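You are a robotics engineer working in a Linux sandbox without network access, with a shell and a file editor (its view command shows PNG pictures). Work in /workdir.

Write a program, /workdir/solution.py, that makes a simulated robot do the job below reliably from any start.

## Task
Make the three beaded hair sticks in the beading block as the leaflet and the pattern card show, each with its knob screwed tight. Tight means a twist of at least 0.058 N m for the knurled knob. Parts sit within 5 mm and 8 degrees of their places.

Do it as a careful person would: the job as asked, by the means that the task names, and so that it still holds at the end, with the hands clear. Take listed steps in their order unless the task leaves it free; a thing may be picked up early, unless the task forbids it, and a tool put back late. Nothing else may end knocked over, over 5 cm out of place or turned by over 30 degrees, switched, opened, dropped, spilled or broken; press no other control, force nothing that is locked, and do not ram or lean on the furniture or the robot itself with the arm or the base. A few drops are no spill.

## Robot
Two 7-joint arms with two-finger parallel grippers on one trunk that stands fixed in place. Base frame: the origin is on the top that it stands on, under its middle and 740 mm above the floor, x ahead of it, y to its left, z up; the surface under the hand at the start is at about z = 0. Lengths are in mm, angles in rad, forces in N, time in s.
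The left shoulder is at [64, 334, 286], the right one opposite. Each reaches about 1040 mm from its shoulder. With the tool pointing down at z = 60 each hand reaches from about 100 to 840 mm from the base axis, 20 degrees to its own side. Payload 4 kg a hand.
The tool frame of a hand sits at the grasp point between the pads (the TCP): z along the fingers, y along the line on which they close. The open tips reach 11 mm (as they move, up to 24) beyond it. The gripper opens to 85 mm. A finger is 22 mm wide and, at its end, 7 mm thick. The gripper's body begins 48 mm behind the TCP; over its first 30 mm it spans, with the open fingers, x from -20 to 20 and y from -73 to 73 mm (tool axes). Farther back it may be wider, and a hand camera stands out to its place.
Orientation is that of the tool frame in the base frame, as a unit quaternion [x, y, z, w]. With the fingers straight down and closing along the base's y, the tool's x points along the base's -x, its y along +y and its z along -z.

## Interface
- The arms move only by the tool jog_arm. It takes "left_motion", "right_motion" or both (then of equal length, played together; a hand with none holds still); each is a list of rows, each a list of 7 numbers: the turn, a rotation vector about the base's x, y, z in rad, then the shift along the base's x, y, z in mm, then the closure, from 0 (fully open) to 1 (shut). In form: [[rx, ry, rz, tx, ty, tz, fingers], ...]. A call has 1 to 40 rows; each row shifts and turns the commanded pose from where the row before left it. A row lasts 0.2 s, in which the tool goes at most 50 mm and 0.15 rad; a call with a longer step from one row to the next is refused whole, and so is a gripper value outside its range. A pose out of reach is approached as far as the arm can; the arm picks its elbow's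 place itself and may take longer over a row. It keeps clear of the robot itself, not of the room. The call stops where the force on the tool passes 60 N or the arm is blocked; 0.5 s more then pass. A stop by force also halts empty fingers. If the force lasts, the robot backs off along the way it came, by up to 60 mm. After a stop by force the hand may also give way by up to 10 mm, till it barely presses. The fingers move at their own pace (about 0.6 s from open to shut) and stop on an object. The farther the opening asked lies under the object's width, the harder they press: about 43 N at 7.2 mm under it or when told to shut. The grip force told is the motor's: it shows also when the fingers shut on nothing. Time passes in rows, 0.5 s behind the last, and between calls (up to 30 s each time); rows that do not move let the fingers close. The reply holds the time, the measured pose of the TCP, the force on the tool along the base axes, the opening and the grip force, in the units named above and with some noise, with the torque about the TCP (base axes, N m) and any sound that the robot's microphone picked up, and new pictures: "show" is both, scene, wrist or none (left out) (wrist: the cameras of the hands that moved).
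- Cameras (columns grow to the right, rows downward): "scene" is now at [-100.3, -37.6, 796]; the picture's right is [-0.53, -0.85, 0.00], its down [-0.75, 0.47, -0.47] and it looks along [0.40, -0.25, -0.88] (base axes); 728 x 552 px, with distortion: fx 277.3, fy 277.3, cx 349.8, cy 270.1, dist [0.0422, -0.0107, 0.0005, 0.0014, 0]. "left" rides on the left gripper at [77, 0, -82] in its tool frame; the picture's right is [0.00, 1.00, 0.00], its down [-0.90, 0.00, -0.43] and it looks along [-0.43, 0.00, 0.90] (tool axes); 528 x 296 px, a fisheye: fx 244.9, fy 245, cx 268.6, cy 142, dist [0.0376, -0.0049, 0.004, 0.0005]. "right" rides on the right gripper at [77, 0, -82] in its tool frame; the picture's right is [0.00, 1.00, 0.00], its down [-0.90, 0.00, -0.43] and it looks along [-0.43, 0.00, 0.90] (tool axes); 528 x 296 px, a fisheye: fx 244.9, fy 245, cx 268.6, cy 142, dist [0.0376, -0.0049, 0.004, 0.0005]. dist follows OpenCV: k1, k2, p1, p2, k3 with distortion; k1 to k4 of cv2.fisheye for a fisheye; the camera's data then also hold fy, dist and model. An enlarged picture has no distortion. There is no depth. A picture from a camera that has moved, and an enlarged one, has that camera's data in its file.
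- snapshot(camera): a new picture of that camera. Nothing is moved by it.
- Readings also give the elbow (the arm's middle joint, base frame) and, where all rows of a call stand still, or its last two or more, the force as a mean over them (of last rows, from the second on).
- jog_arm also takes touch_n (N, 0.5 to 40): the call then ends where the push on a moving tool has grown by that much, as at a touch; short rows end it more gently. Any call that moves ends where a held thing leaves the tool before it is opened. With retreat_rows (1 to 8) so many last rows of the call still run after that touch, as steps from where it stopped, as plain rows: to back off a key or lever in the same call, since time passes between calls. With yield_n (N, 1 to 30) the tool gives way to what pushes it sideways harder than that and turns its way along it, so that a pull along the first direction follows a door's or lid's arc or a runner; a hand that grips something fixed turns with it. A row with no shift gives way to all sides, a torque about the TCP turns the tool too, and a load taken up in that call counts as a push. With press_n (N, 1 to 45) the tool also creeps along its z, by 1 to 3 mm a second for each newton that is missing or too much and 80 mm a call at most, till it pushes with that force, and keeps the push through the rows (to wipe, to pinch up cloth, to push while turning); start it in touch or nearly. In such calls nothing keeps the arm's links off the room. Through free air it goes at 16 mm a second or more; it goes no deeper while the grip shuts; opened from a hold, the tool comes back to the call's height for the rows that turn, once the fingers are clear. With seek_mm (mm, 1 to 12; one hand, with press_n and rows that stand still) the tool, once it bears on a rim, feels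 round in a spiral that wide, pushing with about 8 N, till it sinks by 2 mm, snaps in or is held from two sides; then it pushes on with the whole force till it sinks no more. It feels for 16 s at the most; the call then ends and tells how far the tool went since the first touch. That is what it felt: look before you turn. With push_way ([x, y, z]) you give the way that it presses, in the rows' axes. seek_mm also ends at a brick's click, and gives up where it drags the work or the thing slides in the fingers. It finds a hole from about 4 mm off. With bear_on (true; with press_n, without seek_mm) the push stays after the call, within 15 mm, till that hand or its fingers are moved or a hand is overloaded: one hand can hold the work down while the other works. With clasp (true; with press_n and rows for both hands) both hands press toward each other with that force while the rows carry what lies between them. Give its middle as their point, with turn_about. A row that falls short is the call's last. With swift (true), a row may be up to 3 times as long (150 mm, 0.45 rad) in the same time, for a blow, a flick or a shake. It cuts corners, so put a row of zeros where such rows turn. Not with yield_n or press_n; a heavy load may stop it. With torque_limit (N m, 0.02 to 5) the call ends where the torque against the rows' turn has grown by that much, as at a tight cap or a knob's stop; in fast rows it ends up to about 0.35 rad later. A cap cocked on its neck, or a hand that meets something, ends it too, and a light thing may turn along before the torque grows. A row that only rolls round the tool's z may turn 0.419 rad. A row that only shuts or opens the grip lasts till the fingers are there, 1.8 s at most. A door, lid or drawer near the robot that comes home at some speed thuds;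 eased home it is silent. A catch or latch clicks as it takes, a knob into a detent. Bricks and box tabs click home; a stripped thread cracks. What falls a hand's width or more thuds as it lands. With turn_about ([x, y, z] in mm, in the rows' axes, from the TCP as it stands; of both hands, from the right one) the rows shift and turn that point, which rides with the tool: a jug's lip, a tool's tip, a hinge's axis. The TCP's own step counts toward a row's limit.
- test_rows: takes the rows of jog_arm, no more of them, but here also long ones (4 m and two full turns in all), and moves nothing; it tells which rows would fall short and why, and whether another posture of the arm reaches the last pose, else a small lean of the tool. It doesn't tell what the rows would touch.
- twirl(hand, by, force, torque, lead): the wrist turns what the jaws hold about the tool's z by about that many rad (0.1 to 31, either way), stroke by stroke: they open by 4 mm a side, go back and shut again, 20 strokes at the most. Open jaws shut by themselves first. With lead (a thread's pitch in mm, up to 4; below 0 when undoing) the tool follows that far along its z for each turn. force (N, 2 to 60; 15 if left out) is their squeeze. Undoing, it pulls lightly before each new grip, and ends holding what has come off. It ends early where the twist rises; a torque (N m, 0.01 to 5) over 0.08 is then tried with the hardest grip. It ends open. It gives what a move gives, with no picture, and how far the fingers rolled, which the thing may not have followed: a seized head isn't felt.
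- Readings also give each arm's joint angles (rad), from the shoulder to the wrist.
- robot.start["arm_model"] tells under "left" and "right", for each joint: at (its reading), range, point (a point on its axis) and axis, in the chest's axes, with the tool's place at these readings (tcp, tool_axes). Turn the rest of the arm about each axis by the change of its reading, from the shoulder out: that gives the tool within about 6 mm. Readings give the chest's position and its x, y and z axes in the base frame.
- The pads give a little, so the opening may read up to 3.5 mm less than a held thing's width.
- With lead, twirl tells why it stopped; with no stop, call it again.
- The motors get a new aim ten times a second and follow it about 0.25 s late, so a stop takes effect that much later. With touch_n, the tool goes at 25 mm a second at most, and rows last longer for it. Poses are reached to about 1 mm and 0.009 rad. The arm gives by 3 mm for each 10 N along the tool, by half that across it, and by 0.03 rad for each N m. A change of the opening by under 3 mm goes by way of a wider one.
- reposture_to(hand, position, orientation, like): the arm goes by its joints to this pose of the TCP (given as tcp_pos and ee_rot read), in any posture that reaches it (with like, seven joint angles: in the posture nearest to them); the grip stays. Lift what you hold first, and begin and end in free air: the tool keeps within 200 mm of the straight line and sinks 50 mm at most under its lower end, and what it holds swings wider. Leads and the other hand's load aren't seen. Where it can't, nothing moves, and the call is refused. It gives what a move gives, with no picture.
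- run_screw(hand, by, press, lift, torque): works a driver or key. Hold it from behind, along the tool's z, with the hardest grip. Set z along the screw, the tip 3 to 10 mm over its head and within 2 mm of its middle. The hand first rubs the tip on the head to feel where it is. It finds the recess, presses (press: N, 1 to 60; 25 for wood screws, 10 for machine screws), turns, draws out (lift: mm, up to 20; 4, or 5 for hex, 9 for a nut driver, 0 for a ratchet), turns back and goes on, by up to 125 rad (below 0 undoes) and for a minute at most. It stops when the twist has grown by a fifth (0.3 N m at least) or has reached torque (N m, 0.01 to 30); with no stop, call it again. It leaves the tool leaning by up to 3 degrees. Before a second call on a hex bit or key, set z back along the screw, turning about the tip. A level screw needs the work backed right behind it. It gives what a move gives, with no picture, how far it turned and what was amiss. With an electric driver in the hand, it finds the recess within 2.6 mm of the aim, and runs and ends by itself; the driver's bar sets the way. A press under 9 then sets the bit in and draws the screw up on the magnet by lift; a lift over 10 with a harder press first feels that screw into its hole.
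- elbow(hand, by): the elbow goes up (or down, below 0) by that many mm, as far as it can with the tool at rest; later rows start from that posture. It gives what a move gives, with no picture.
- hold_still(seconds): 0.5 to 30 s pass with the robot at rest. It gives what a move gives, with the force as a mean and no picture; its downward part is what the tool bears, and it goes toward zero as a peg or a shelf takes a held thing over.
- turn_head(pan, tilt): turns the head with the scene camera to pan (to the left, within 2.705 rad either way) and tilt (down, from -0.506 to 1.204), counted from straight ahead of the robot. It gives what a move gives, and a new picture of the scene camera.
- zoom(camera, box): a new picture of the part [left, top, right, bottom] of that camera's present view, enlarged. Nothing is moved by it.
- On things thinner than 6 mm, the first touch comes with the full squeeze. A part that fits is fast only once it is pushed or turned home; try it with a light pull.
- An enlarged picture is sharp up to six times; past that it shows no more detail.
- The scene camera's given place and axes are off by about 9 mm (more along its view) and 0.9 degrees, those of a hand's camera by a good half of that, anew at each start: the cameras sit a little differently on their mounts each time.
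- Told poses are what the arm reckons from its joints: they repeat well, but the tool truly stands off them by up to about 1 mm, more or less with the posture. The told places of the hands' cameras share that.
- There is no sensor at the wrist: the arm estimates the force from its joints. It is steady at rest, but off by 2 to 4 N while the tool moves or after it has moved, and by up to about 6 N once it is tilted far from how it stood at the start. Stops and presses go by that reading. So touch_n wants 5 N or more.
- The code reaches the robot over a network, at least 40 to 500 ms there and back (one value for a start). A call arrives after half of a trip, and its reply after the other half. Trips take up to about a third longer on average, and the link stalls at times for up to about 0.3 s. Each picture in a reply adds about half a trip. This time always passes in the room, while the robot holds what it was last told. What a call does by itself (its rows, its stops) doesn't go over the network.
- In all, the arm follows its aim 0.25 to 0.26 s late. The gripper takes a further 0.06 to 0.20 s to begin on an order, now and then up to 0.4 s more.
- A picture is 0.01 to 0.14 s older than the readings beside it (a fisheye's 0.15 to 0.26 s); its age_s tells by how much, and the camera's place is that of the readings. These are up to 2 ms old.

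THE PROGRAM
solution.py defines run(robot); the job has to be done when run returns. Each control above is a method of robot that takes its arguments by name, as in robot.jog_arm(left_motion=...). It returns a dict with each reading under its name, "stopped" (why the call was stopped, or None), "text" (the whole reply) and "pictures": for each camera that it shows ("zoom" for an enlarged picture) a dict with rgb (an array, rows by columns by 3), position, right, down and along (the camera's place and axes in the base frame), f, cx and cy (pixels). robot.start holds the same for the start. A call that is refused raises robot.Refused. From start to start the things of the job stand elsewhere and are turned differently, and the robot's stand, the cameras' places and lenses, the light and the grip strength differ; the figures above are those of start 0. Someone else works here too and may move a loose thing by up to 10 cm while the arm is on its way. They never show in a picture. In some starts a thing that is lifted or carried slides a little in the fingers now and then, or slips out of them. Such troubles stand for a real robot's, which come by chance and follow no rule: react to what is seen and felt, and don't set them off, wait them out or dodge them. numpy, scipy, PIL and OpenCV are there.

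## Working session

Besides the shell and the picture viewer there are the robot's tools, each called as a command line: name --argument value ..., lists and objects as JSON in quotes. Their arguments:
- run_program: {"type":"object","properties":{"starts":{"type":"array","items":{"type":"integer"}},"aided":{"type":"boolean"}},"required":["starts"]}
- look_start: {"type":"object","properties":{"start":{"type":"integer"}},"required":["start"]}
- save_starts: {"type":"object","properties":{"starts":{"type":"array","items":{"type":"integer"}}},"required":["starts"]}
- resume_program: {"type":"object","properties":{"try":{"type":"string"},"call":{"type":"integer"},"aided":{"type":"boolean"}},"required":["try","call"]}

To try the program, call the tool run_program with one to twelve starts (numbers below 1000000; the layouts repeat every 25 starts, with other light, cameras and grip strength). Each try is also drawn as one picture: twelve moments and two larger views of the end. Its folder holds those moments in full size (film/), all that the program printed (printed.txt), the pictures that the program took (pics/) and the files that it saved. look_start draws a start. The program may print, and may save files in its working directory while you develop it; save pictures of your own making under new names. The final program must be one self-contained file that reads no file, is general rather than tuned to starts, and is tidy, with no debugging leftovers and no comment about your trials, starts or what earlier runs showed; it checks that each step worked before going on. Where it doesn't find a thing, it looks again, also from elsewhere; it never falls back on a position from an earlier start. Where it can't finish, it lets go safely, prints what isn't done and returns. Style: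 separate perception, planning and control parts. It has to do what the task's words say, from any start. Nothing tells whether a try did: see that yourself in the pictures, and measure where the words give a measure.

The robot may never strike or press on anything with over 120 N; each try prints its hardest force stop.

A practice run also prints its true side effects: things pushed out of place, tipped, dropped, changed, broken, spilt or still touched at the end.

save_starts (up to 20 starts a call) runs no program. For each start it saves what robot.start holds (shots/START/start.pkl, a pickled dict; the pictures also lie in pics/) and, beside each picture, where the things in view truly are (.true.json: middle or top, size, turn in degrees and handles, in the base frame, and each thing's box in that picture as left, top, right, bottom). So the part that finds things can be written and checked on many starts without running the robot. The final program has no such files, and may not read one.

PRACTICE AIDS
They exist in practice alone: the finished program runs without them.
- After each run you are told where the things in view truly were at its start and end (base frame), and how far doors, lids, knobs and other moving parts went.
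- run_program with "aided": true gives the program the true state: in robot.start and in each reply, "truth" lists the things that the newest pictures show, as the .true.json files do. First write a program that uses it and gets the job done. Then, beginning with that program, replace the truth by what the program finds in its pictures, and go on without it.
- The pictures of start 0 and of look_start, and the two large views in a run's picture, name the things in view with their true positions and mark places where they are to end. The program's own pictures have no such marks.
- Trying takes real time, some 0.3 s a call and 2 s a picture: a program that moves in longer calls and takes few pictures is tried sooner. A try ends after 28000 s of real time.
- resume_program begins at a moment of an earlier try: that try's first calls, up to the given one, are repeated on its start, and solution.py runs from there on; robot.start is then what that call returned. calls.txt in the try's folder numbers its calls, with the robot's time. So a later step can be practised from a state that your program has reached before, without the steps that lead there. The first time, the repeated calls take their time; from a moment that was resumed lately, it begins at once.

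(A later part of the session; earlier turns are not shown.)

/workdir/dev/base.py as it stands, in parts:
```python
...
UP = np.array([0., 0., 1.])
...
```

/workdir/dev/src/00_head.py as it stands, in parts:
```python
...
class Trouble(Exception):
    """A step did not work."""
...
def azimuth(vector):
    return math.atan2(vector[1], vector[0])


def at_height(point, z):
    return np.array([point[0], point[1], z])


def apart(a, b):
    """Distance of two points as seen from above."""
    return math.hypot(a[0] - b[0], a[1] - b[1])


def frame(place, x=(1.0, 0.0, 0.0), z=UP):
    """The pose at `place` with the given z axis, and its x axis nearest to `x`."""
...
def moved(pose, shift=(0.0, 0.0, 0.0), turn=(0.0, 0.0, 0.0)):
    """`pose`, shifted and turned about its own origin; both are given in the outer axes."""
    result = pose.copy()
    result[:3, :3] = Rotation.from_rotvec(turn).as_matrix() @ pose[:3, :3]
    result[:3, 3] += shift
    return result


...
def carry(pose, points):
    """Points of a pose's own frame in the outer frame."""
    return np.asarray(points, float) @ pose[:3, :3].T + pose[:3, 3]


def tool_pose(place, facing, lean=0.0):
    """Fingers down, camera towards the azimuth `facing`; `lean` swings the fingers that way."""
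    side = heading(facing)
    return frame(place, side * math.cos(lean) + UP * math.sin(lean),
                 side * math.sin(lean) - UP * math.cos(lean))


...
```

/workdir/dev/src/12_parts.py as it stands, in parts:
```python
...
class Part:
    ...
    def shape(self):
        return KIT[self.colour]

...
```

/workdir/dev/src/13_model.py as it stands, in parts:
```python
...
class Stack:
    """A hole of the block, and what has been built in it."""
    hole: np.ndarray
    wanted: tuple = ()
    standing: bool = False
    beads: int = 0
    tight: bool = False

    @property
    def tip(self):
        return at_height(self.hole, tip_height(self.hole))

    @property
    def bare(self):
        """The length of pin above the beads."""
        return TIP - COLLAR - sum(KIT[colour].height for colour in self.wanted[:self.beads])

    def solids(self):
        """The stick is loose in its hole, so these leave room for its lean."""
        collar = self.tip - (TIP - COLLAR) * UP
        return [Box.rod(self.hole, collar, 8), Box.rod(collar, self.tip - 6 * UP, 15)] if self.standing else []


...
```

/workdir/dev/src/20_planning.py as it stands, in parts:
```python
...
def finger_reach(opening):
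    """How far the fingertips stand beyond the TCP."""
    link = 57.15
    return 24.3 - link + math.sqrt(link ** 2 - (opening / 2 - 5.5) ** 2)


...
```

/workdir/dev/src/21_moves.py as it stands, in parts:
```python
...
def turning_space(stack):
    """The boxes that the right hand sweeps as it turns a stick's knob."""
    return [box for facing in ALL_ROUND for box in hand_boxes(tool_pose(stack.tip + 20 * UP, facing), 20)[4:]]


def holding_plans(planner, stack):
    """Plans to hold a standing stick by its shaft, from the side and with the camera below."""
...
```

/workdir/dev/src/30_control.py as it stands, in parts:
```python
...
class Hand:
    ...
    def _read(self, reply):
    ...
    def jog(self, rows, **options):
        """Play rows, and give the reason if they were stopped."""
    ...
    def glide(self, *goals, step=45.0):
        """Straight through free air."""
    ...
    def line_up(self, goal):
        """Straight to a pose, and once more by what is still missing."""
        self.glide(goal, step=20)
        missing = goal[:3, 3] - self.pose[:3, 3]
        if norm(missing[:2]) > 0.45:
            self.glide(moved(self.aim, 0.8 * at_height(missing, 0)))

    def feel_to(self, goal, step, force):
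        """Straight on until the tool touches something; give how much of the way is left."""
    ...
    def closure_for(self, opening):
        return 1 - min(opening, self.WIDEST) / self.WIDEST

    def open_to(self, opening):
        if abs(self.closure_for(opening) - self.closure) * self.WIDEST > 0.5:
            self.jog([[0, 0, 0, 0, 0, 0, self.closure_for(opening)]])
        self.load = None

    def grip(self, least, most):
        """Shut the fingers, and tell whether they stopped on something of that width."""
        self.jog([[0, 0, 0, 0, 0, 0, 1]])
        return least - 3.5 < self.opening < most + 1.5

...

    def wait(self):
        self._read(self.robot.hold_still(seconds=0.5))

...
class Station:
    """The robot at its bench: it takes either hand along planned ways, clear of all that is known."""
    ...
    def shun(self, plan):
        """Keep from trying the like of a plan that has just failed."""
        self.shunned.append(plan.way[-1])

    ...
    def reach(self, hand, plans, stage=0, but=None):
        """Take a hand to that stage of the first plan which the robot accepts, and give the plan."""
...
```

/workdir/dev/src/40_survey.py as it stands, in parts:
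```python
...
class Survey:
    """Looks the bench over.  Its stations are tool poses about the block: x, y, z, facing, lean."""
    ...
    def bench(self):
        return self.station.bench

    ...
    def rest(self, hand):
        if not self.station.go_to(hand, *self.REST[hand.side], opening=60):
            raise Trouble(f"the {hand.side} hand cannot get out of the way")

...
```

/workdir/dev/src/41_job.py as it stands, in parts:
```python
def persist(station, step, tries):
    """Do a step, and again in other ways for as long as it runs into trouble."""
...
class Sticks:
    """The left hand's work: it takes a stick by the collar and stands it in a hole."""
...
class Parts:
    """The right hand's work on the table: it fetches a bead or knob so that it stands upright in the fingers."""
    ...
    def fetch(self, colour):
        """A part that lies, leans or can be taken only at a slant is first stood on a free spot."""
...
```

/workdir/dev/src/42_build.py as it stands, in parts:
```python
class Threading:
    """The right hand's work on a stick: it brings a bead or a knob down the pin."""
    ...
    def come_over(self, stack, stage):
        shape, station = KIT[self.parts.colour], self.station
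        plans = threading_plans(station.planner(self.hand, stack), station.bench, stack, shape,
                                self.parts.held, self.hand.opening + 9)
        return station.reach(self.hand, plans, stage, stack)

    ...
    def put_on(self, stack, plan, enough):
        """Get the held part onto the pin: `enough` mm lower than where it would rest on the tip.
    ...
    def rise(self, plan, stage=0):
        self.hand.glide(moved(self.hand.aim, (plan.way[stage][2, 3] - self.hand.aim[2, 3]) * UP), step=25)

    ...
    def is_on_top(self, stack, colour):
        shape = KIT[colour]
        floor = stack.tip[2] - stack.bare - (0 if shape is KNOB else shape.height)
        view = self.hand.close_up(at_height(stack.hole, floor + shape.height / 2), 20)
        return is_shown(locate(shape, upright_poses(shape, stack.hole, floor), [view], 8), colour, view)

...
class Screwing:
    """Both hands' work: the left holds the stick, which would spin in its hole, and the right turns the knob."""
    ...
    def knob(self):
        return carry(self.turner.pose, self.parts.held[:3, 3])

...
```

```bash
cd /workdir; cat dev/src/41_job.py dev/src/42_build.py; cat dev/lib.py
```

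```text
def persist(station, step, tries):
    """Do a step, and again in other ways for as long as it runs into trouble."""
    station.shunned.clear()
    for attempt in range(1, tries + 1):
        try:
            return step()
        except Trouble as trouble:
            if attempt == tries:
                raise
            print(f"trying again: {trouble}")
            for hand in (station.left, station.right):
                if hand.load is not None:
                    hand.wait()
                    hand.load = hand.load if hand.opening > 3 else None
    return None


def pick_up(station, hand, plan, widths, load):
    """From the near stage of a plan: go in, grip, and come out again.  Gives the thing's pose in the tool."""
    hover, near, grip = plan.way
    try:
        short = hand.feel_to(grip, 5, 8)
        if short > 2.5:
            short = hand.feel_to(grip, 2, 6)
        if short > 2.5:
            station.shun(plan)
            raise Trouble("something is in the way of the fingers")
        if not hand.grip(*widths):
            hand.open_to(plan.opening)
            raise Trouble("the fingers did not shut on what they went for")
        off = carry(inverse(hand.pose), grip[:3, 3]) * (1, 0, 1)
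        hand.load = load
        return moved(plan.held, off)
    finally:
        hand.glide(near, hover, step=30)


class Sticks:
    """The left hand's work: it takes a stick by the collar and stands it in a hole."""

    def __init__(self, station, survey):
        self.station, self.survey, self.hand = station, survey, station.left
        self.held = self.taken_from = None
        self.searches = 0

    def stand(self, stack):
        if self.hand.load is None:
            self.take(stack)
        self.insert(stack)

    def choose(self):
        bench = self.station.bench
        if not bench.sticks:
            self.survey.rest(self.hand)
            self.survey.search(self.searches)
            self.survey.rest(self.station.right)
            self.searches += 1
        if not bench.sticks:
            raise Trouble("no stick is to be seen")
        return min(bench.sticks, key=lambda stick: apart(stick.pose[:3, 3], self.station.right.arm.shoulder))

    def take(self, stack):
        station, hand, stick = self.station, self.hand, self.choose()
        inserting = station.planner(hand, stick)

        @functools.lru_cache(maxsize=None)
        def can_stand_at(swing):
            held = frame((-7, 0, 16), (0, 1, 0), (math.cos(swing), 0, math.sin(swing)))
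            return next(standing_plans(inserting, stack.hole, held), None) is not None

        def plans():
            return stick_grasp_plans(station.planner(hand, stick), stick.pose,
                                     lambda held: can_stand_at(round(math.asin(held[2, 2]), 1)))

        views = []
        for stage in (0, 1):
            station.reach(hand, plans(), stage, stick)
            views.append(hand.close_up(carry(stick.pose, [(0, 0, POINT * (1 - 0.6 * stage)), (0, 0, TIP)]), 15))
            if (pose := measure_stick(stick, views)) is None:
                station.bench.sticks.remove(stick)
                raise Trouble("the stick is not where it was")
            stick.pose, stick.seen_from = pose, views[-1].eye
        plan = station.reach(hand, plans(), 1, stick)
        try:
            self.held = pick_up(station, hand, plan, (2 * COLLAR, 2 * COLLAR), stick_box(plan.held))
        finally:
            if hand.load is not None:
                station.bench.sticks.remove(stick)
                self.taken_from = stick.pose

    def insert(self, stack):
        station, hand = self.station, self.hand
        self.survey.rest(station.right)
        for nudge in [(0, 0, 0), (0, 0, 0), (3, 0, 0), (-3, 0, 0), (0, 3, 0), (0, -3, 0)]:
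            station.reach(hand, standing_plans(station.planner(hand), stack.hole, self.held), 1)
            self.measure()
            plan = station.reach(hand, standing_plans(station.planner(hand), stack.hole + nudge, self.held), 1)
            _, above, seated, away = plan.way
            try:
                left = hand.feel_to(moved(seated, 10 * UP), 3.5, 10) + 10
                if left < HOLE_DEPTH - 15:
                    left = hand.feel_to(seated, 1.5, 10)
                if left < 7:
                    hand.open_to(plan.opening)
                    stack.standing = True
                    hand.glide(away, step=20)
                    return
            finally:
                if not stack.standing:
                    hand.glide(above, step=20)
        raise Trouble("the stick does not go into its hole")

    def measure(self):
        """Find how the stick sits in the fingers, from the hand's own camera and from the side."""
        hand = self.hand
        own = hand.look()
        ends = carry(hand.pose @ self.held, [(0, 0, POINT), (0, 0, TIP)])
        fit = measure_held_stick(self.held, hand.pose_in(own), [own, self.station.right.close_up(ends, 25)])
        if fit.quality > 0.25:
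            self.held, hand.load = fit.pose, stick_box(fit.pose)

    def put_back(self):
        grip = moved(self.taken_from @ inverse(self.held), UP)
        plan = self.station.planner(self.hand, None).plan(approach(grip)[:2], 28.0)
        self.station.reach(self.hand, filter(None, [plan]), 1)
        self.hand.feel_to(grip, 3, 8)
        self.hand.open_to(28.0)
        self.hand.glide(plan.way[0])


class Parts:
    """The right hand's work on the table: it fetches a bead or knob so that it stands upright in the fingers."""

    def __init__(self, station, survey):
        self.station, self.survey, self.hand = station, survey, station.right
        self.colour = self.held = None
        self.searches = 0

    def fetch(self, colour):
        """A part that lies, leans or can be taken only at a slant is first stood on a free spot."""
        if self.hand.load is not None:
            self.put_down()
        for _ in range(4):
            part = self.choose(colour)
            self.take(part)
            if is_upright(part.fit.pose) and abs(self.held[2, 2]) > 0.995:
                return
            self.put_down()
        raise Trouble(f"a {colour} part will not stand upright")

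    def choose(self, colour):
        bench = self.station.bench
        if all(part.colour != colour for part in bench.parts):
            self.survey.search(self.searches)
            self.searches += 1
        same = [part for part in bench.parts if alike(part.colour, colour) and (part.colour == colour or not part.fit)]
        if not same:
            raise Trouble(f"no {colour} part is to be seen")
        return max(same, key=lambda part: (part.colour == colour, part.votes))

    def examine(self, part, plan, views):
        """Add a close view of a part, and bring its pose up to date."""
        bench, wanted = self.station.bench, part.colour
        views.append(self.hand.close_up(part.place, 25))
        found = measure_part(part, views, bench.mat)
        if found is None:
            bench.parts.remove(part)
            self.hand.glide(plan.way[0])
            self.survey.note_parts_around([self.hand.look(), self.hand.close_up(part.place, 125)], part.place, 140)
            if any(apart(other.place, part.place) < 8 for other in bench.parts):
                self.station.shun(plan)
            raise Trouble(f"the {wanted} part is not where it was")
        part.colour, part.fit = found
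        part.place = part.fit.place
        self.survey.note_parts_around(views[-1:], part.place, 60)
        if part.colour != wanted:
            raise Trouble(f"the part is {part.colour}, not {wanted}")

    def take(self, part):
        station, hand, views = self.station, self.hand, []
        plan = station.reach(hand, look_plans(station.planner(hand, part), part.place, 28.0), 0, part)
        for _ in range(2):
            self.examine(part, plan, views)
            plan = station.reach(hand, grasp_plans(station.planner(hand, part), part.fit), 1, part)
        shape, centre = part.shape, plan.held[:3, 3]
        load = Box.rod(centre - UP, centre + UP, shape.radius)
        try:
            self.held = pick_up(station, hand, plan, (min(shape.width, plan.opening - 12), plan.opening - 7), load)
            self.colour = part.colour
        finally:
            if hand.load is not None:
                station.bench.parts.remove(part)

    def put_down(self):
        station, hand, shape = self.station, self.hand, KIT[self.colour]
        planner = station.planner(hand)
        spot = free_spot(station.bench, planner, hand.pose[:3, 3])
        lean = standing_lean(shape, self.held)
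        if lean is None:
            lean = math.atan2(hand.pose[2, 0], -hand.pose[2, 2])
        plan = station.reach(hand, laying_plans(planner, spot, shape, self.held, lean, hand.opening + 12), 1)
        try:
            hand.feel_to(plan.way[2], 2, 6)
            hand.open_to(plan.opening)
            station.bench.parts.append(Part(self.colour, spot + shape.height / 2 * UP, votes=100))
        finally:
            hand.glide(plan.way[0], step=25)


class Threading:
    """The right hand's work on a stick: it brings a bead or a knob down the pin."""
    NUDGES = [(0, 0), (0, 0), (1.1, 0), (-1.1, 0), (0, 0), (0, 1.1), (0, -1.1)]

    def __init__(self, station, survey, parts):
        self.station, self.survey, self.parts, self.hand = station, survey, parts, station.right

    def come_over(self, stack, stage):
        shape, station = KIT[self.parts.colour], self.station
        plans = threading_plans(station.planner(self.hand, stack), station.bench, stack, shape,
                                self.parts.held, self.hand.opening + 9)
        return station.reach(self.hand, plans, stage, stack)

    def sight(self, stack, facing):
        """Bring the held part's pose up to date, and give the pin's tip, both from one picture."""
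        hand, parts, shape = self.hand, self.parts, KIT[self.parts.colour]
        for rise in (CLEARANCE, CLEARANCE + 10):
            hand.glide(over_pin(shape, parts.held, facing, stack.tip - 4 * heading(facing), rise))
            view = hand.close_up([stack.tip, carry(hand.pose, parts.held[:3, 3])], 12)
            fit = measure_held(shape, parts.held, hand.pose_in(view), view)
            if fit.quality > 0.3:
                parts.held = fit.pose
            if abs(parts.held[2, 2]) < math.cos(0.3):
                raise Trouble(f"the {parts.colour} part sits askew in the fingers")
            if (tip := measure_tip(view, stack.hole, stack.bare)) is not None:
                return tip
        raise Trouble("the pin's tip is not to be seen")

    def put_on(self, stack, plan, enough):
        """Get the held part onto the pin: `enough` mm lower than where it would rest on the tip.

        Such a rest on the tip shows how high the part really sits in the fingers.
        """
        hand, parts, shape = self.hand, self.parts, KIT[self.parts.colour]
        facing, has_touched = azimuth(plan.way[1][:3, 0]), False

        def sunk(pose):
            return stack.tip[2] + shape.height / 2 - carry(pose, parts.held[:3, 3])[2]

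        depth = sunk(plan.way[2])
        try:
            for nudge in self.NUDGES:
                tip = self.sight(stack, facing) + carry(frame((0, 0, 0), heading(facing)), (*nudge, 0))
                hand.line_up(over_pin(shape, parts.held, facing, tip, 5))
                bottom = moved(hand.aim, -(depth + 5) * UP)
                hand.feel_to(bottom, 1.0 if shape is KNOB else 2.2, 6)
                if sunk(hand.pose) > enough:
                    if shape is not KNOB and depth - sunk(hand.pose) > 8:
                        hand.feel_to(bottom, 2.2, 8)
                    return
                if sunk(hand.pose) < 0 or not has_touched:
                    parts.held = moved(parts.held, sunk(hand.pose) * hand.pose[2, :3])
                has_touched = True
                hand.glide(moved(hand.aim, 12 * UP))
            raise Trouble(f"the {parts.colour} part does not go onto the pin")
        except Trouble:
            self.station.shun(plan)
            self.rise(plan)
            raise

    def rise(self, plan, stage=0):
        self.hand.glide(moved(self.hand.aim, (plan.way[stage][2, 3] - self.hand.aim[2, 3]) * UP), step=25)

    def add_bead(self, stack):
        colour = stack.wanted[stack.beads]
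        self.parts.fetch(colour)
        plan = self.come_over(stack, 0)
        self.put_on(stack, plan, enough=6)
        self.hand.open_to(plan.opening)
        stack.beads += 1
        self.rise(plan)
        if not self.is_on_top(stack, colour) and self.is_left_over(colour):
            stack.beads -= 1
            raise Trouble(f"the {colour} bead is not on its stick")

    def is_on_top(self, stack, colour):
        shape = KIT[colour]
        floor = stack.tip[2] - stack.bare - (0 if shape is KNOB else shape.height)
        view = self.hand.close_up(at_height(stack.hole, floor + shape.height / 2), 20)
        return is_shown(locate(shape, upright_poses(shape, stack.hole, floor), [view], 8), colour, view)

    def is_left_over(self, colour):
        """Whether the table holds more beads of a colour than it did without this one."""
        def count():
            return sum(part.colour == colour and part.is_sure for part in self.station.bench.parts)

        before = count()
        self.survey.search(0)
        return count() > before


class Screwing:
    """Both hands' work: the left holds the stick, which would spin in its hole, and the right turns the knob."""
    ROLL, ROWS, STROKES = 0.41, 12, 8
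    TWIST = 1.55 * TIGHT

    def __init__(self, station, survey, threading):
        self.station, self.survey, self.threading = station, survey, threading
        self.parts, self.turner, self.holder = threading.parts, station.right, station.left
        self.started = set()

    def add_knob(self, stack):
        self.survey.rest(self.holder)
        if stack not in self.started:
            self.parts.fetch("brass")
        plan = self.threading.come_over(stack, 0)
        planner = self.station.planner(self.holder, stack)
        planner.solids += turning_space(stack)
        hold = self.station.reach(self.holder, holding_plans(planner, stack))
        self.threading.put_on(stack, plan, enough=1.8)
        try:
            self.turner.glide(moved(self.turner.aim, at_height(stack.hole - self.knob(), 0)), step=1.5)
            self.hold(hold)
            self.run_down(stack)
            self.tighten()
            stack.tight = True
        finally:
            self.threading.rise(plan)
            self.holder.open_to(hold.opening)
            self.holder.glide(hold.way[0], step=20)

    def knob(self):
        return carry(self.turner.pose, self.parts.held[:3, 3])

    def hold(self, plan):
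        if self.holder.feel_to(plan.way[1], 5, 10) > 5 or not self.holder.grip(7, 7):
            self.station.shun(plan)
            raise Trouble("the left hand has no hold of the stick")

    def run_down(self, stack):
        """Spin the knob down its thread with a grip so light that it slips once the knob is seated."""
        hand, knob = self.turner, self.knob()
        for _ in range(max(1, round((hand.joints[6] + 2) / 0.14))):
            pass
        start = hand.aim
        turns = np.arange(0.14, max(hand.joints[6] + 2, 1), 0.14)
        hand.glide(*(frame(knob, heading(-turn)) @ frame(-knob - turn / (2 * math.pi) * THREAD_PITCH * UP) @ start
                     for turn in turns * 0.999))
        loose, light = hand.closure_for(KNOB.width + 5), hand.closure_for(KNOB.width - 2.4)
        hand.open_to(KNOB.width + 5)
        top = stack.tip[2] - stack.bare
        hand.glide(tool_pose(at_height(knob, top + finger_reach(KNOB.width) + 3), azimuth(hand.aim[:3, 0])))
        lead = self.ROLL / (2 * math.pi) * THREAD_PITCH
        stroke = ([[0, 0, self.ROLL, 0, 0, lead, loose]] * self.ROWS + [[0, 0, 0, 0, 0, 0, light]]
                  + [[0, 0, -self.ROLL, 0, 0, -lead, light]] * self.ROWS + [[0, 0, 0, 0, 0, 0, loose]])
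        for _ in range(self.STROKES):
            if stopped := hand.jog(stroke):
                raise Trouble(f"the right hand was stopped: {stopped}")

    def tighten(self):
        hand = self.turner
        for _ in range(10):
            reply = hand.twirl(by=4, force=25, torque=self.TWIST, lead=THREAD_PITCH)
            if reply and "twist" in reply:
                return
        raise Trouble("the knob does not get tight")
import glob, json, pickle, os, time, sys
src=''.join(open(f).read() for f in sorted(glob.glob('/workdir/dev/src/*.py')))
exec(compile(src,'sol','exec'))
np.set_printoptions(precision=2,suppress=True,linewidth=200)
K2=.5**.5
def W(u,v,z): return np.array([(u+v)*K2,(v-u)*K2,z])
def uv(P):
    P=np.array(P,float); return np.stack([(P[...,0]-P[...,1])*K2,(P[...,0]+P[...,1])*K2,P[...,2]],-1)
def pic(f):
    f=f[:-4] if f.endswith('.png') else f
    d=json.load(open(f+'.json')); d['rgb']=cv2.imread(f+'.png')[...,::-1].copy(); return d
def view(f,seat=None):
    v=View(pic(f),np.eye(4) if seat is None else seat); v.name=f.split('/')[-1]; return v
SEAT0=moved(np.eye(4),(-1.7,-2.33,3.49),np.array([-.26,-.46,-.32])/100)
def img(v): return np.clip(v.rgb[...,::-1]*255,0,255).astype(np.uint8).copy()
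def draw(im,v,fit,col=(0,0,255),s=1):
    m,sp,w=fit.shape.edges(fit.pose,v.eye)
    for a,b in zip(v.project(m-sp/2),v.project(m+sp/2)):
        cv2.line(im,tuple((((a+.5)*s-.5)*16).astype(int)),tuple((((b+.5)*s-.5)*16).astype(int)),col,1,cv2.LINE_AA,4)
    return im
def crop(im,v,P,mm=16,out=300):
    c=v.project(P); h=mm*v.scale(np.array(P,float)); k=out/(2*h)
    return cv2.warpAffine(im,np.array([[k,0,out/2-k*c[0]],[0,k,out/2-k*c[1]]]),(out,out),flags=cv2.INTER_CUBIC)
def show(v,fits,P=None,mm=16,out=300,text=''):
    P=fits[0].place if P is None else P
    o=crop(img(v),v,P,mm,out); c=v.project(P); k=out/(2*mm*v.scale(np.array(P,float)))
    for fit,col in zip(fits,[(0,0,255),(255,0,0),(0,200,0)]):
        m,sp,w=fit.shape.edges(fit.pose,v.eye)
        for a,b in zip(v.project(m-sp/3),v.project(m+sp/3)):
            cv2.line(o,tuple((((a-c)*k+out/2)*16).astype(int)),tuple((((b-c)*k+out/2)*16).astype(int)),col,1,cv2.LINE_AA,4)
    cv2.putText(o,text,(3,13),0,.42,(0,0,0),3); cv2.putText(o,text,(3,13),0,.42,(255,255,255),1)
    return o
def sheet(ims,cols=6,f='/workdir/dev/m.png'):
    H=max(i.shape[0] for i in ims); Wd=max(i.shape[1] for i in ims)
    ims=[np.pad(i,((0,H-i.shape[0]),(0,Wd-i.shape[1]),(0,0))) for i in ims]; ims+=[ims[0]*0]*(-len(ims)%cols)
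    cv2.imwrite(f,np.vstack([np.hstack(ims[k:k+cols]) for k in range(0,len(ims),cols)]))
def to8(rgb): return np.clip(rgb[...,::-1]*255,0,255).astype(np.uint8).copy()
def truths(s):
    out={}
    for f in glob.glob(f'/workdir/shots/{s}/pics/*.true.json'):
        for t in json.load(open(f))['things']: out[tuple(t['centre'])]=t
    return list(out.values())
def data(s):
    F=sorted(glob.glob(f'/workdir/runs/019_start{s}/pics/*.png')); c=pickle.load(open(f'/workdir/dev/cal{s}.pkl','rb')); seat=c['seat']
    return [view(f,seat['s' if i in(2,3) else 'l' if i==0 or i>=26 else 'r']) for i,f in enumerate(F)],c['hr']
```

```bash
cd /workdir; ls runs; cat dev/e11.py | head -60; echo ------; cat dev/e12.py | head -60; echo -----; cat dev/e15.py | head -70; cat runs/020_start0/printed.txt | head -60
```

```text
002_start1
003_start0
004_start0
005_start0
006_start0
007_start0
008_start0
009_start0
010_start0
011_start0
012_start0
013_start0
014_start0
015_start0
016_start0
017_start0
018_start1
018_start12
018_start14
018_start16
018_start17
018_start6
019_start12
019_start16
019_start17
019_start6
020_start0
import time
def run(robot):
    R = Hand(robot, 'right'); R.closure = 1.0; L = Hand(robot, 'left'); L.closure = 1.
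    def show(r): print('   ', [(t['name'][:4], t['centre'], t['tilt'], t['yaw'], t['foot_top_z']) for t in r.get('truth', []) if t['centre'][2] > 50 and t['name'][:4] in ('hair', 'knur')])
    L.grip(25)
    cmd = R.p.copy(); R0 = R.R.copy()
    for step in ([20, 0, 20], [0, 3, 0], [1, 0, 0], [0, .5, 0], [0, 0, -1], [-21, -3.5, -19]):
        cmd = cmd + step
        R.jog([[0, 0, 0, *step, 1]]); out = [np.round(R.p - cmd, 1).tolist()]
        for k in range(3):
            R.take(robot.hold_still(seconds=.5)); out.append(np.round(R.p - cmd, 1).tolist())
        print(step, out, np.round(Rot.from_matrix(R.R @ R0.T).as_rotvec(), 3))
    show(zoom_at(robot, R, R.p + [0, 0, -30]))
    print(R.p)
    R.jog([[0, 0, 0, -2.7, -3.7, -17, 1]]); print(R.p)
    r = R.jog([[0, 0, 0, 0, 0, -1, 1]] * 12, touch_n=8); print(R.p, R.force, r['stopped'])
    r = still(R, 3); print(R.p, R.force); show(zoom_at(robot, R, R.p + [0, 0, -20]))
    if R.p[2] > 197.5:
        r = R.jog([[0, 0, 0, 0, 0, 0, 1]] * 3, press_n=6, seek_mm=3); print(R.p, R.force, r['stopped'], extra(r))
        show(zoom_at(robot, R, R.p + [0, 0, -20]))
    if R.p[2] > 197.5: return
    L.grip(0); print(L.force, R.take(L.last)['right_ft_force'], R.p)
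    for k in range(6):
        r = R.take(robot.twirl(hand='right', by=8, force=25, torque=0.075, lead=0.7))
        print(extra(r), R.p, R.force, r['right_moment'], R.opening, R.q[6], r['t'], r['stopped'])
        R.closure = 1 - R.opening / 85
        show(robot.zoom(camera='right', box=[220, 110, 320, 210]))
------
import time
def run(robot):
    R = Hand(robot, 'right'); R.closure = 1.0; L = Hand(robot, 'left'); L.closure = 1 - 25 / 85
    def show(r): print('   ', [(t['name'][:4], t['centre'], t['tilt'], t['yaw'], t['foot_top_z']) for t in r.get('truth', []) if t['centre'][2] > 50 and t['name'][:4] in ('hair', 'knur')])
    goal = R.p[:2] + DXY; print(R.p, goal)
    R.jog([[0, 0, 0, *DXY, -19, 1]]); still(R, 1); print(R.p)
    R.jog([[0, 0, 0, *(goal - R.p[:2]) * .7, 0, 1]]); still(R, 1); print(R.p)
    r = R.jog([[0, 0, 0, 0, 0, -1, 1]] * 12, touch_n=8); print(R.p, R.force, r['stopped'])
    r = still(R, 3); print(R.p, R.force); show(zoom_at(robot, R, R.p + [0, 0, -20]))
    if R.p[2] > 197.5: return
    R.jog([[0, 0, 0, *(W(505, -40, 0) - R.p)[:2], 0, 1]])
    L.grip(0); print(L.force, R.take(L.last)['right_ft_force'], R.p)
    for k in range(6):
        r = R.take(robot.twirl(hand='right', by=8, force=25, torque=0.075, lead=0.7))
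        print(extra(r), R.p, R.force, r['right_moment'], R.opening, R.q[6], r['t'], r['stopped'])
        R.closure = 1 - R.opening / 85
        show(robot.zoom(camera='right', box=[220, 110, 320, 210]))
-----
import time
def run(robot):
    R = Hand(robot, 'right'); R.closure = 1.0; L = Hand(robot, 'left'); L.closure = 1.
    def show(r): print('   ', len(r.get('truth', [])), [(t['name'][:4], t['centre'], t['yaw'], t['foot_top_z']) for t in r.get('truth', []) if t['centre'][2] > 50 and t['name'][:4] in ('hair', 'knur', 'disc')])
    OPEN, GRIP = 1 - 19 / 85, 1 - 11.6 / 85
    robot.turn_head(pan=2.0, tilt=0.); robot.zoom(camera='left', box=[0, 0, 20, 20])
    def look(): show(robot.zoom(camera='right', box=[254, 160, 284, 190]))
    def rep(tag, r): print(tag, R.p, R.force, r['right_moment'][2], R.opening, r['right_grasp_force'], R.q[[0, 6]], r['t'], r['stopped'], extra(r))
    r = R.jog([[0, 0, 0, 0, 0, 0, OPEN]] + [[0, 0, .4, 0, 0, 0, OPEN]] * 3 + [[0, 0, 0, 0, 0, 0, GRIP]]); rep('start', r)
    for k in range(4):
        rows = [[0, 0, 0, 0, 0, 0, GRIP]] + [[0, 0, -.41, 0, 0, 0, GRIP]] * 12 + [[0, 0, 0, 0, 0, 0, OPEN]] + [[0, 0, .41, 0, 0, 0, OPEN]] * 12
        r = R.jog(rows, swift=bool(k % 2)); rep('stroke', r)
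    look()
    for k in range(4):
        rows = [[0, 0, 0, 0, 0, 0, GRIP]] + [[0, 0, -.41, 0, 0, -.1, GRIP]] * 12 + [[0, 0, 0, 0, 0, 0, OPEN]] + [[0, 0, .41, 0, 0, 0.05, OPEN]] * 12
        r = R.jog(rows[:13]); rep('turn', r); r = R.jog(rows[13:]); rep('back', r)
        if k > 1: look()
    for tq in (0.06, 0.075, 0.075, 0.1, 0.14, 0.2, 0.3):
        r = R.take(robot.twirl(hand='right', by=2, force=25, torque=tq, lead=0.7)); rep('twirl %.3f' % tq, r)
        look()
start [ 328.7 -385.9  195.9] [ 0.8 -1.2  0.5] 0.31 13.6 5.2 [-1.23   1.862] 233.8 None []
stroke [ 328.6 -385.7  195.6] [ 0.7  0.5 -0.7] 0.21 18.7 0.2 [-1.197  1.911] 243.6 None []
stroke [ 328.6 -385.8  195.6] [0.  0.  1.7] 0.05 18.7 0.1 [-1.218  1.897] 253.4 None []
stroke [ 328.2 -385.9  195.7] [ 0.4 -1.1  1.5] 0.22 19.6 0.1 [-1.173  1.934] 263.4 None []
stroke [ 328.6 -385.6  195.7] [ 2.4  2.3 -2.2] 0.06 18.7 0.1 [-1.171  1.934] 273.1 None []
    16 [('hair', [328.0, -385.0, 89.0], -14.0, [5.0, 173.0]), ('disc', [329.0, -385.0, 162.0], 137.0, [157.0, 166.0]), ('knur', [329.0, -385.0, 175.0], -7.0, [168.0, 183.0])]
turn [ 329.4 -385.2  195. ] [-0.1  1.   0.2] 0.31 13.6 4.0 [ 1.061 -1.967] 278.5 None []
back [ 328.6 -385.5  195.7] [-0.6 -0.8  0.3] 0.34 18.7 0.0 [-1.148  1.957] 284.0 None []
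turn [ 329.4 -385.4  194.9] [ 0.   3.4 -0.8] 0.2 13.6 3.5 [ 1.065 -1.993] 289.2 None []
back [ 328.5 -386.2  195.6] [0.2 1.2 1.1] 0.25 18.7 0.1 [-1.169  1.939] 294.4 None []
turn [ 329.3 -385.5  194.6] [-0.8  3.   1. ] 0.15 13.6 4.4 [ 1.058 -1.962] 299.9 None []
back [ 328.6 -385.4  196.1] [ 0.7  0.5 -1.1] 0.13 18.7 0.1 [-1.14   1.962] 305.1 None []
    16 [('hair', [328.0, -385.0, 89.0], -14.0, [5.0, 173.0]), ('disc', [329.0, -385.0, 162.0], 137.0, [157.0, 166.0]), ('knur', [329.0, -385.0, 174.0], -99.0, [166.0, 181.0])]
turn [ 329.1 -385.3  194.9] [0.  0.7 0.8] 0.21 13.6 5.3 [ 1.079 -1.993] 310.4 None []
back [ 328.7 -385.8  195.7] [ 1.6 -1.1  0.7] 0.1 18.7 0.0 [-1.182  1.923] 315.6 None []
    16 [('hair', [328.0, -385.0, 89.0], -14.0, [5.0, 173.0]), ('disc', [329.0, -385.0, 161.0], 137.0, [157.0, 166.0]), ('knur', [329.0, -385.0, 173.0], 29.0, [166.0, 181.0])]
twirl 0.060 [ 328.8 -386.   195.5] [-1.1  2.   0.1] 0.09 21.1 0.1 [-1.136  1.751] 327.5 the twist at the wrist rose to the torque asked for ['fingers rolled: 0.052', 'strokes: 2']
    16 [('hair', [328.0, -385.0, 89.0], -14.0, [5.0, 173.0]), ('disc', [329.0, -385.0, 161.0], 137.0, [157.0, 166.0]), ('knur', [328.0, -385.0, 173.0], 16.0, [166.0, 181.0])]
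twirl 0.075 [ 328.8 -385.9  195.4] [1.  0.2 0.8] 0.2 21.1 0.1 [-1.1    1.625] 339.3 the twist at the wrist rose to the torque asked for ['fingers rolled: 0.035', 'strokes: 2']
    16 [('hair', [328.0, -385.0, 89.0], -13.0, [5.0, 173.0]), ('disc', [329.0, -385.0, 161.0], 137.0, [157.0, 166.0]), ('knur', [328.0, -385.0, 173.0], 6.0, [166.0, 181.0])]
twirl 0.075 [ 328.7 -386.   195.3] [1.5 1.  1.6] 0.23 21.1 0.1 [-1.086  1.597] 350.9 the twist at the wrist rose to the torque asked for ['fingers rolled: 0.017', 'strokes: 2']
    16 [('hair', [328.0, -385.0, 89.0], -13.0, [5.0, 173.0]), ('disc', [329.0, -385.0, 161.0], 137.0, [157.0, 166.0]), ('knur', [328.0, -385.0, 173.0], 2.0, [166.0, 181.0])]
twirl 0.100 [ 328.6 -386.   195.2] [-0.9  1.6  1.6] -0.17 21.1 0.1 [-1.051  1.459] 362.7 the twist at the wrist rose to the torque asked for ['fingers rolled: 0.035', 'strokes: 2']
    16 [('hair', [328.0, -385.0, 89.0], -13.0, [5.0, 173.0]), ('disc', [329.0, -385.0, 161.0], 137.0, [157.0, 166.0])]
twirl 0.140 [ 328.5 -386.   195.1] [ 0.3  0.7 -0.3] -0.13 21.1 0.1 [-1.009  1.283] 375.2 the twist at the wrist rose to the torque asked for ['fingers rolled: 0.035', 'strokes: 2']
    16 [('hair', [328.0, -385.0, 89.0], -12.0, [5.0, 173.0]), ('disc', [329.0, -385.0, 161.0], 138.0, [157.0, 166.0]), ('knur', [329.0, -385.0, 173.0], -20.0, [166.0, 181.0])]
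twirl 0.200 [ 328.4 -383.6  195.3] [ 0.1 -0.4 -0.6] 0.3 20.9 0.0 [-0.407 -0.581] 384.9 None ['fingers rolled: 2.007', 'strokes: 2']
    16 [('hair', [329.0, -385.0, 89.0], -104.0, [5.0, 173.0]), ('disc', [329.0, -384.0, 161.0], 44.0, [157.0, 166.0]), ('knur', [329.0, -384.0, 173.0], -118.0, [166.0, 181.0])]
twirl 0.300 [ 328.3 -384.1  195. ] [-0.9  0.1 -0.7] 0.14 20.0 0.0 [-0.098 -2.534] 394.5 None ['fingers rolled: 2.007', 'strokes: 2']
    16 [('hair', [328.0, -385.0, 89.0], 152.0, [5.0, 173.0]), ('disc', [328.0, -384.0, 161.0], -61.0, [157.0, 166.0]), ('knur', [329.0, -385.0, 173.0], 136.0, [166.0, 181.0])]
```

```bash
cd /workdir; python - <<'EOF'
import re
p='dev/src/42_build.py'; s=open(p).read()
i=s.index('class Screwing:')
s=s[:i]+'''class Screwing:
    """Both hands' work: the left holds the stick, which would spin in its hole, and the right turns the knob."""
    ROLL, ROWS, STROKES = 0.41, 12, 8
    TWIST = 1.55 * TIGHT
    LOOSE, LIGHT = KNOB.width + 5, KNOB.width - 2.4

    def __init__(self, station, survey, threading):
        self.station, self.survey, self.threading = station, survey, threading
        self.parts, self.turner, self.holder = threading.parts, station.right, station.left

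    def add_knob(self, stack):
        if not stack.capped:
            self.survey.rest(self.holder)
            self.parts.fetch("brass")
        plan = self.threading.come_over(stack, 0)
        planner = self.station.planner(self.holder, stack)
        planner.solids += turning_space(stack)
        hold = self.station.reach(self.holder, holding_plans(planner, stack))
        try:
            if stack.capped:
                self.hold(hold)
            else:
                self.start(stack, plan, hold)
            self.run_down(stack)
            self.tighten()
        finally:
            if stack.capped:
                self.turner.open_to(plan.opening)
            self.threading.rise(plan)
            self.holder.open_to(hold.opening)
            self.holder.glide(hold.way[0], step=20)
        stack.capped = stack.tight = self.threading.is_on_top(stack, "brass")
        if not stack.tight:
            raise Trouble("the knob is not on its stick")

    def hold(self, plan):
        if self.holder.feel_to(plan.way[1], 5, 10) > 5 or not self.holder.grip(7, 7):
            self.station.shun(plan)
            raise Trouble("the left hand has no hold of the stick")

    def start(self, stack, plan, hold):
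        """Put the knob on while the stick can still give way; then right the stick, hold it and turn once."""
        hand = self.turner
        self.threading.put_on(stack, plan, enough=1.8)
        hand.glide(moved(hand.aim, at_height(stack.hole - carry(hand.pose, self.parts.held[:3, 3]), 0)), step=1.5)
        self.hold(hold)
        stack.capped = True
        axis, stroke = frame(carry(hand.aim, self.parts.held[:3, 3])), self.ROLL * self.ROWS
        hand.glide(*(moved(axis, -self.lead(turn) * UP, -turn * UP) @ inverse(axis) @ hand.aim
                     for turn in np.arange(0.13, max(hand.joints[6] + stroke / 2, 1), 0.13)))

    @staticmethod
    def lead(turn):
        return turn / (2 * math.pi) * THREAD_PITCH

    def run_down(self, stack):
        """Spin the knob down its thread with a grip so light that it slips once the knob is seated."""
        hand = self.turner
        hand.open_to(self.LOOSE)
        height = stack.tip[2] - stack.bare + finger_reach(KNOB.width) + 4.5
        hand.line_up(tool_pose(at_height(stack.hole, height), azimuth(hand.aim[:3, 0])))
        loose, light, lead = hand.closure_for(self.LOOSE), hand.closure_for(self.LIGHT), self.lead(self.ROLL)
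        stroke = ([[0, 0, self.ROLL, 0, 0, lead, loose]] * self.ROWS + [[0, 0, 0, 0, 0, 0, light]]
                  + [[0, 0, -self.ROLL, 0, 0, -lead, light]] * self.ROWS + [[0, 0, 0, 0, 0, 0, loose]])
        for _ in range(self.STROKES):
            if stopped := hand.jog(stroke):
                raise Trouble(f"the right hand was stopped: {stopped}")

    def tighten(self):
        for _ in range(6):
            if "twist" in (self.turner.twirl(by=4, force=25, torque=self.TWIST, lead=THREAD_PITCH) or ""):
                return
        raise Trouble("the knob does not get tight")
'''
s=s.replace("self.parts.held, self.hand.opening + 9)","self.parts.held, shape.width + 8)")
open(p,'w').write(s)

p='dev/src/13_model.py'; s=open(p).read()
s=s.replace("    beads: int = 0\n    tight: bool = False\n","    beads: int = 0\n    capped: bool = False\n    tight: bool = False\n")
s=s.replace('''        return [Box.rod(self.hole, collar, 8), Box.rod(collar, self.tip - 6 * UP, 15)] if self.standing else []
''','''        top = self.tip + (6 if self.capped else -6) * UP
        return [Box.rod(self.hole, collar, 8), Box.rod(collar, top, 15)] if self.standing else []

    def undone(self):
        """What is still to do here, in words."""
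        beads = [f"the {colour} bead is not on" for colour in self.wanted[self.beads:]]
        return ["it is not in the block"] * (not self.standing) + beads + ["its knob is not tight"] * (not self.tight)
''')
open(p,'w').write(s)

p='dev/src/30_control.py'; s=open(p).read()
s=s.replace('''    def wait(self):''','''    def twirl(self, **arguments):
        """Turn what is between the fingers stroke by stroke, and give the reason if that ended early."""
        stopped = self._read(self.robot.twirl(hand=self.side, **arguments))
        self.aim, self.closure = self.pose, self.closure_for(self.opening)
        return stopped

    def wait(self):''')
open(p,'w').write(s)

open('dev/src/43_run.py','w').write('''

class Job:
    """The leaflet's steps in their order: the sticks, the beads layer by layer, then the knobs."""

    def __init__(self, robot):
        self.station = station = Station(robot)
        self.survey = Survey(station)
        self.sticks, self.parts = Sticks(station, self.survey), Parts(station, self.survey)
        self.threading = Threading(station, self.survey, self.parts)
        self.screwing = Screwing(station, self.survey, self.threading)

    @property
    def stacks(self):
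        return self.station.bench.stacks if self.station.bench else []

    def build(self):
        station = self.station
        persist(station, self.survey.run, 2)
        for stack in sorted(self.stacks, key=lambda stack: -apart(stack.hole, station.left.arm.shoulder)):
            persist(station, functools.partial(self.sticks.stand, stack), 6)
        self.survey.rest(station.left)
        for layer in range(BEADS_PER_STICK):
            for stack in self.stacks:
                persist(station, functools.partial(self.threading.add_bead, stack), 8)
        for stack in self.stacks:
            persist(station, functools.partial(self.screwing.add_knob, stack), 8)

    def clear_away(self):
        """Lay down what the hands still hold, and take them away from the work."""
        station = self.station
        for hand, lay_down in ((station.left, self.sticks.put_back), (station.right, self.parts.put_down)):
            try:
                if hand.load is not None:
                    persist(station, lay_down, 2)
                if station.bench:
                    self.survey.rest(hand)
            except (Trouble, station.robot.Refused) as trouble:
                print(f"the {hand.side} hand stays where it is: {trouble}")

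    def report(self):
        if not self.stacks:
            print("not done: none of the sticks is begun")
        for number, stack in enumerate(self.stacks, 1):
            undone = stack.undone()
            print(f"stick {number} is not done: {', '.join(undone)}" if undone else f"stick {number} is done")


def run(robot):
    job = Job(robot)
    try:
        job.build()
    except (Trouble, robot.Refused) as trouble:
        print(f"giving up: {trouble}")
    job.clear_away()
    job.report()
''')
EOF
cat runs/020_start0/calls.txt | tail -5; ls runs/019_start6 runs/019_start6/pics | head -30; cat dev/start0.py | head -c 600
```

```text
197 375.3 s zoom
198 384.9 s twirl
199 384.9 s zoom
200 394.5 s twirl
201 394.6 s zoom
runs/019_start6:
calls.txt
film
film.png
log.txt
pics
printed.txt
solution.py

runs/019_start6/pics:
000_left.json
000_left.png
000_right.json
000_right.png
000_scene.json
000_scene.png
001_zoom.json
001_zoom.png
003_right.json
003_right.png
006_right.json
006_right.png
009_right.json
009_right.png
010_zoom.json
010_zoom.png
011_zoom.json
011_zoom.png
013_right.json
013_right.png
START0={'arm_model': {'left': {'at': [0.71454, 0.5599, -0.03194, 0.90652, 0.01798, 1.67255, 2.40175], 'range': [[-3.05433, 3.05433], [-2.19911, 2.19911], [-3.05433, 3.05433], [0.03491, 2.53073], [-3.05433, 3.05433], [-2.04204, 2.04204], [-3.05433, 3.05433]], 'point': [[60.0, 330.0, -128.3], [63.5, 334.1, 0.0], [152.1, 265.6, 178.3], [232.2, 187.7, 356.6], [381.0, 43.3, 378.5], [458.7, -27.9, 389.6], [459.0, -28.2, 222.1]], 'axis': [[0.0, 0.0, -1.0], [0.6553, 0.7553, 0.0], [0.4012, -0.3481, 0.8473], [0.6754, 0.7373, -0.0169], [0.7345, -0.6705, 0.1044], [0.6741, 0.7386, 0.0009], [0.0027, -0.0012
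```

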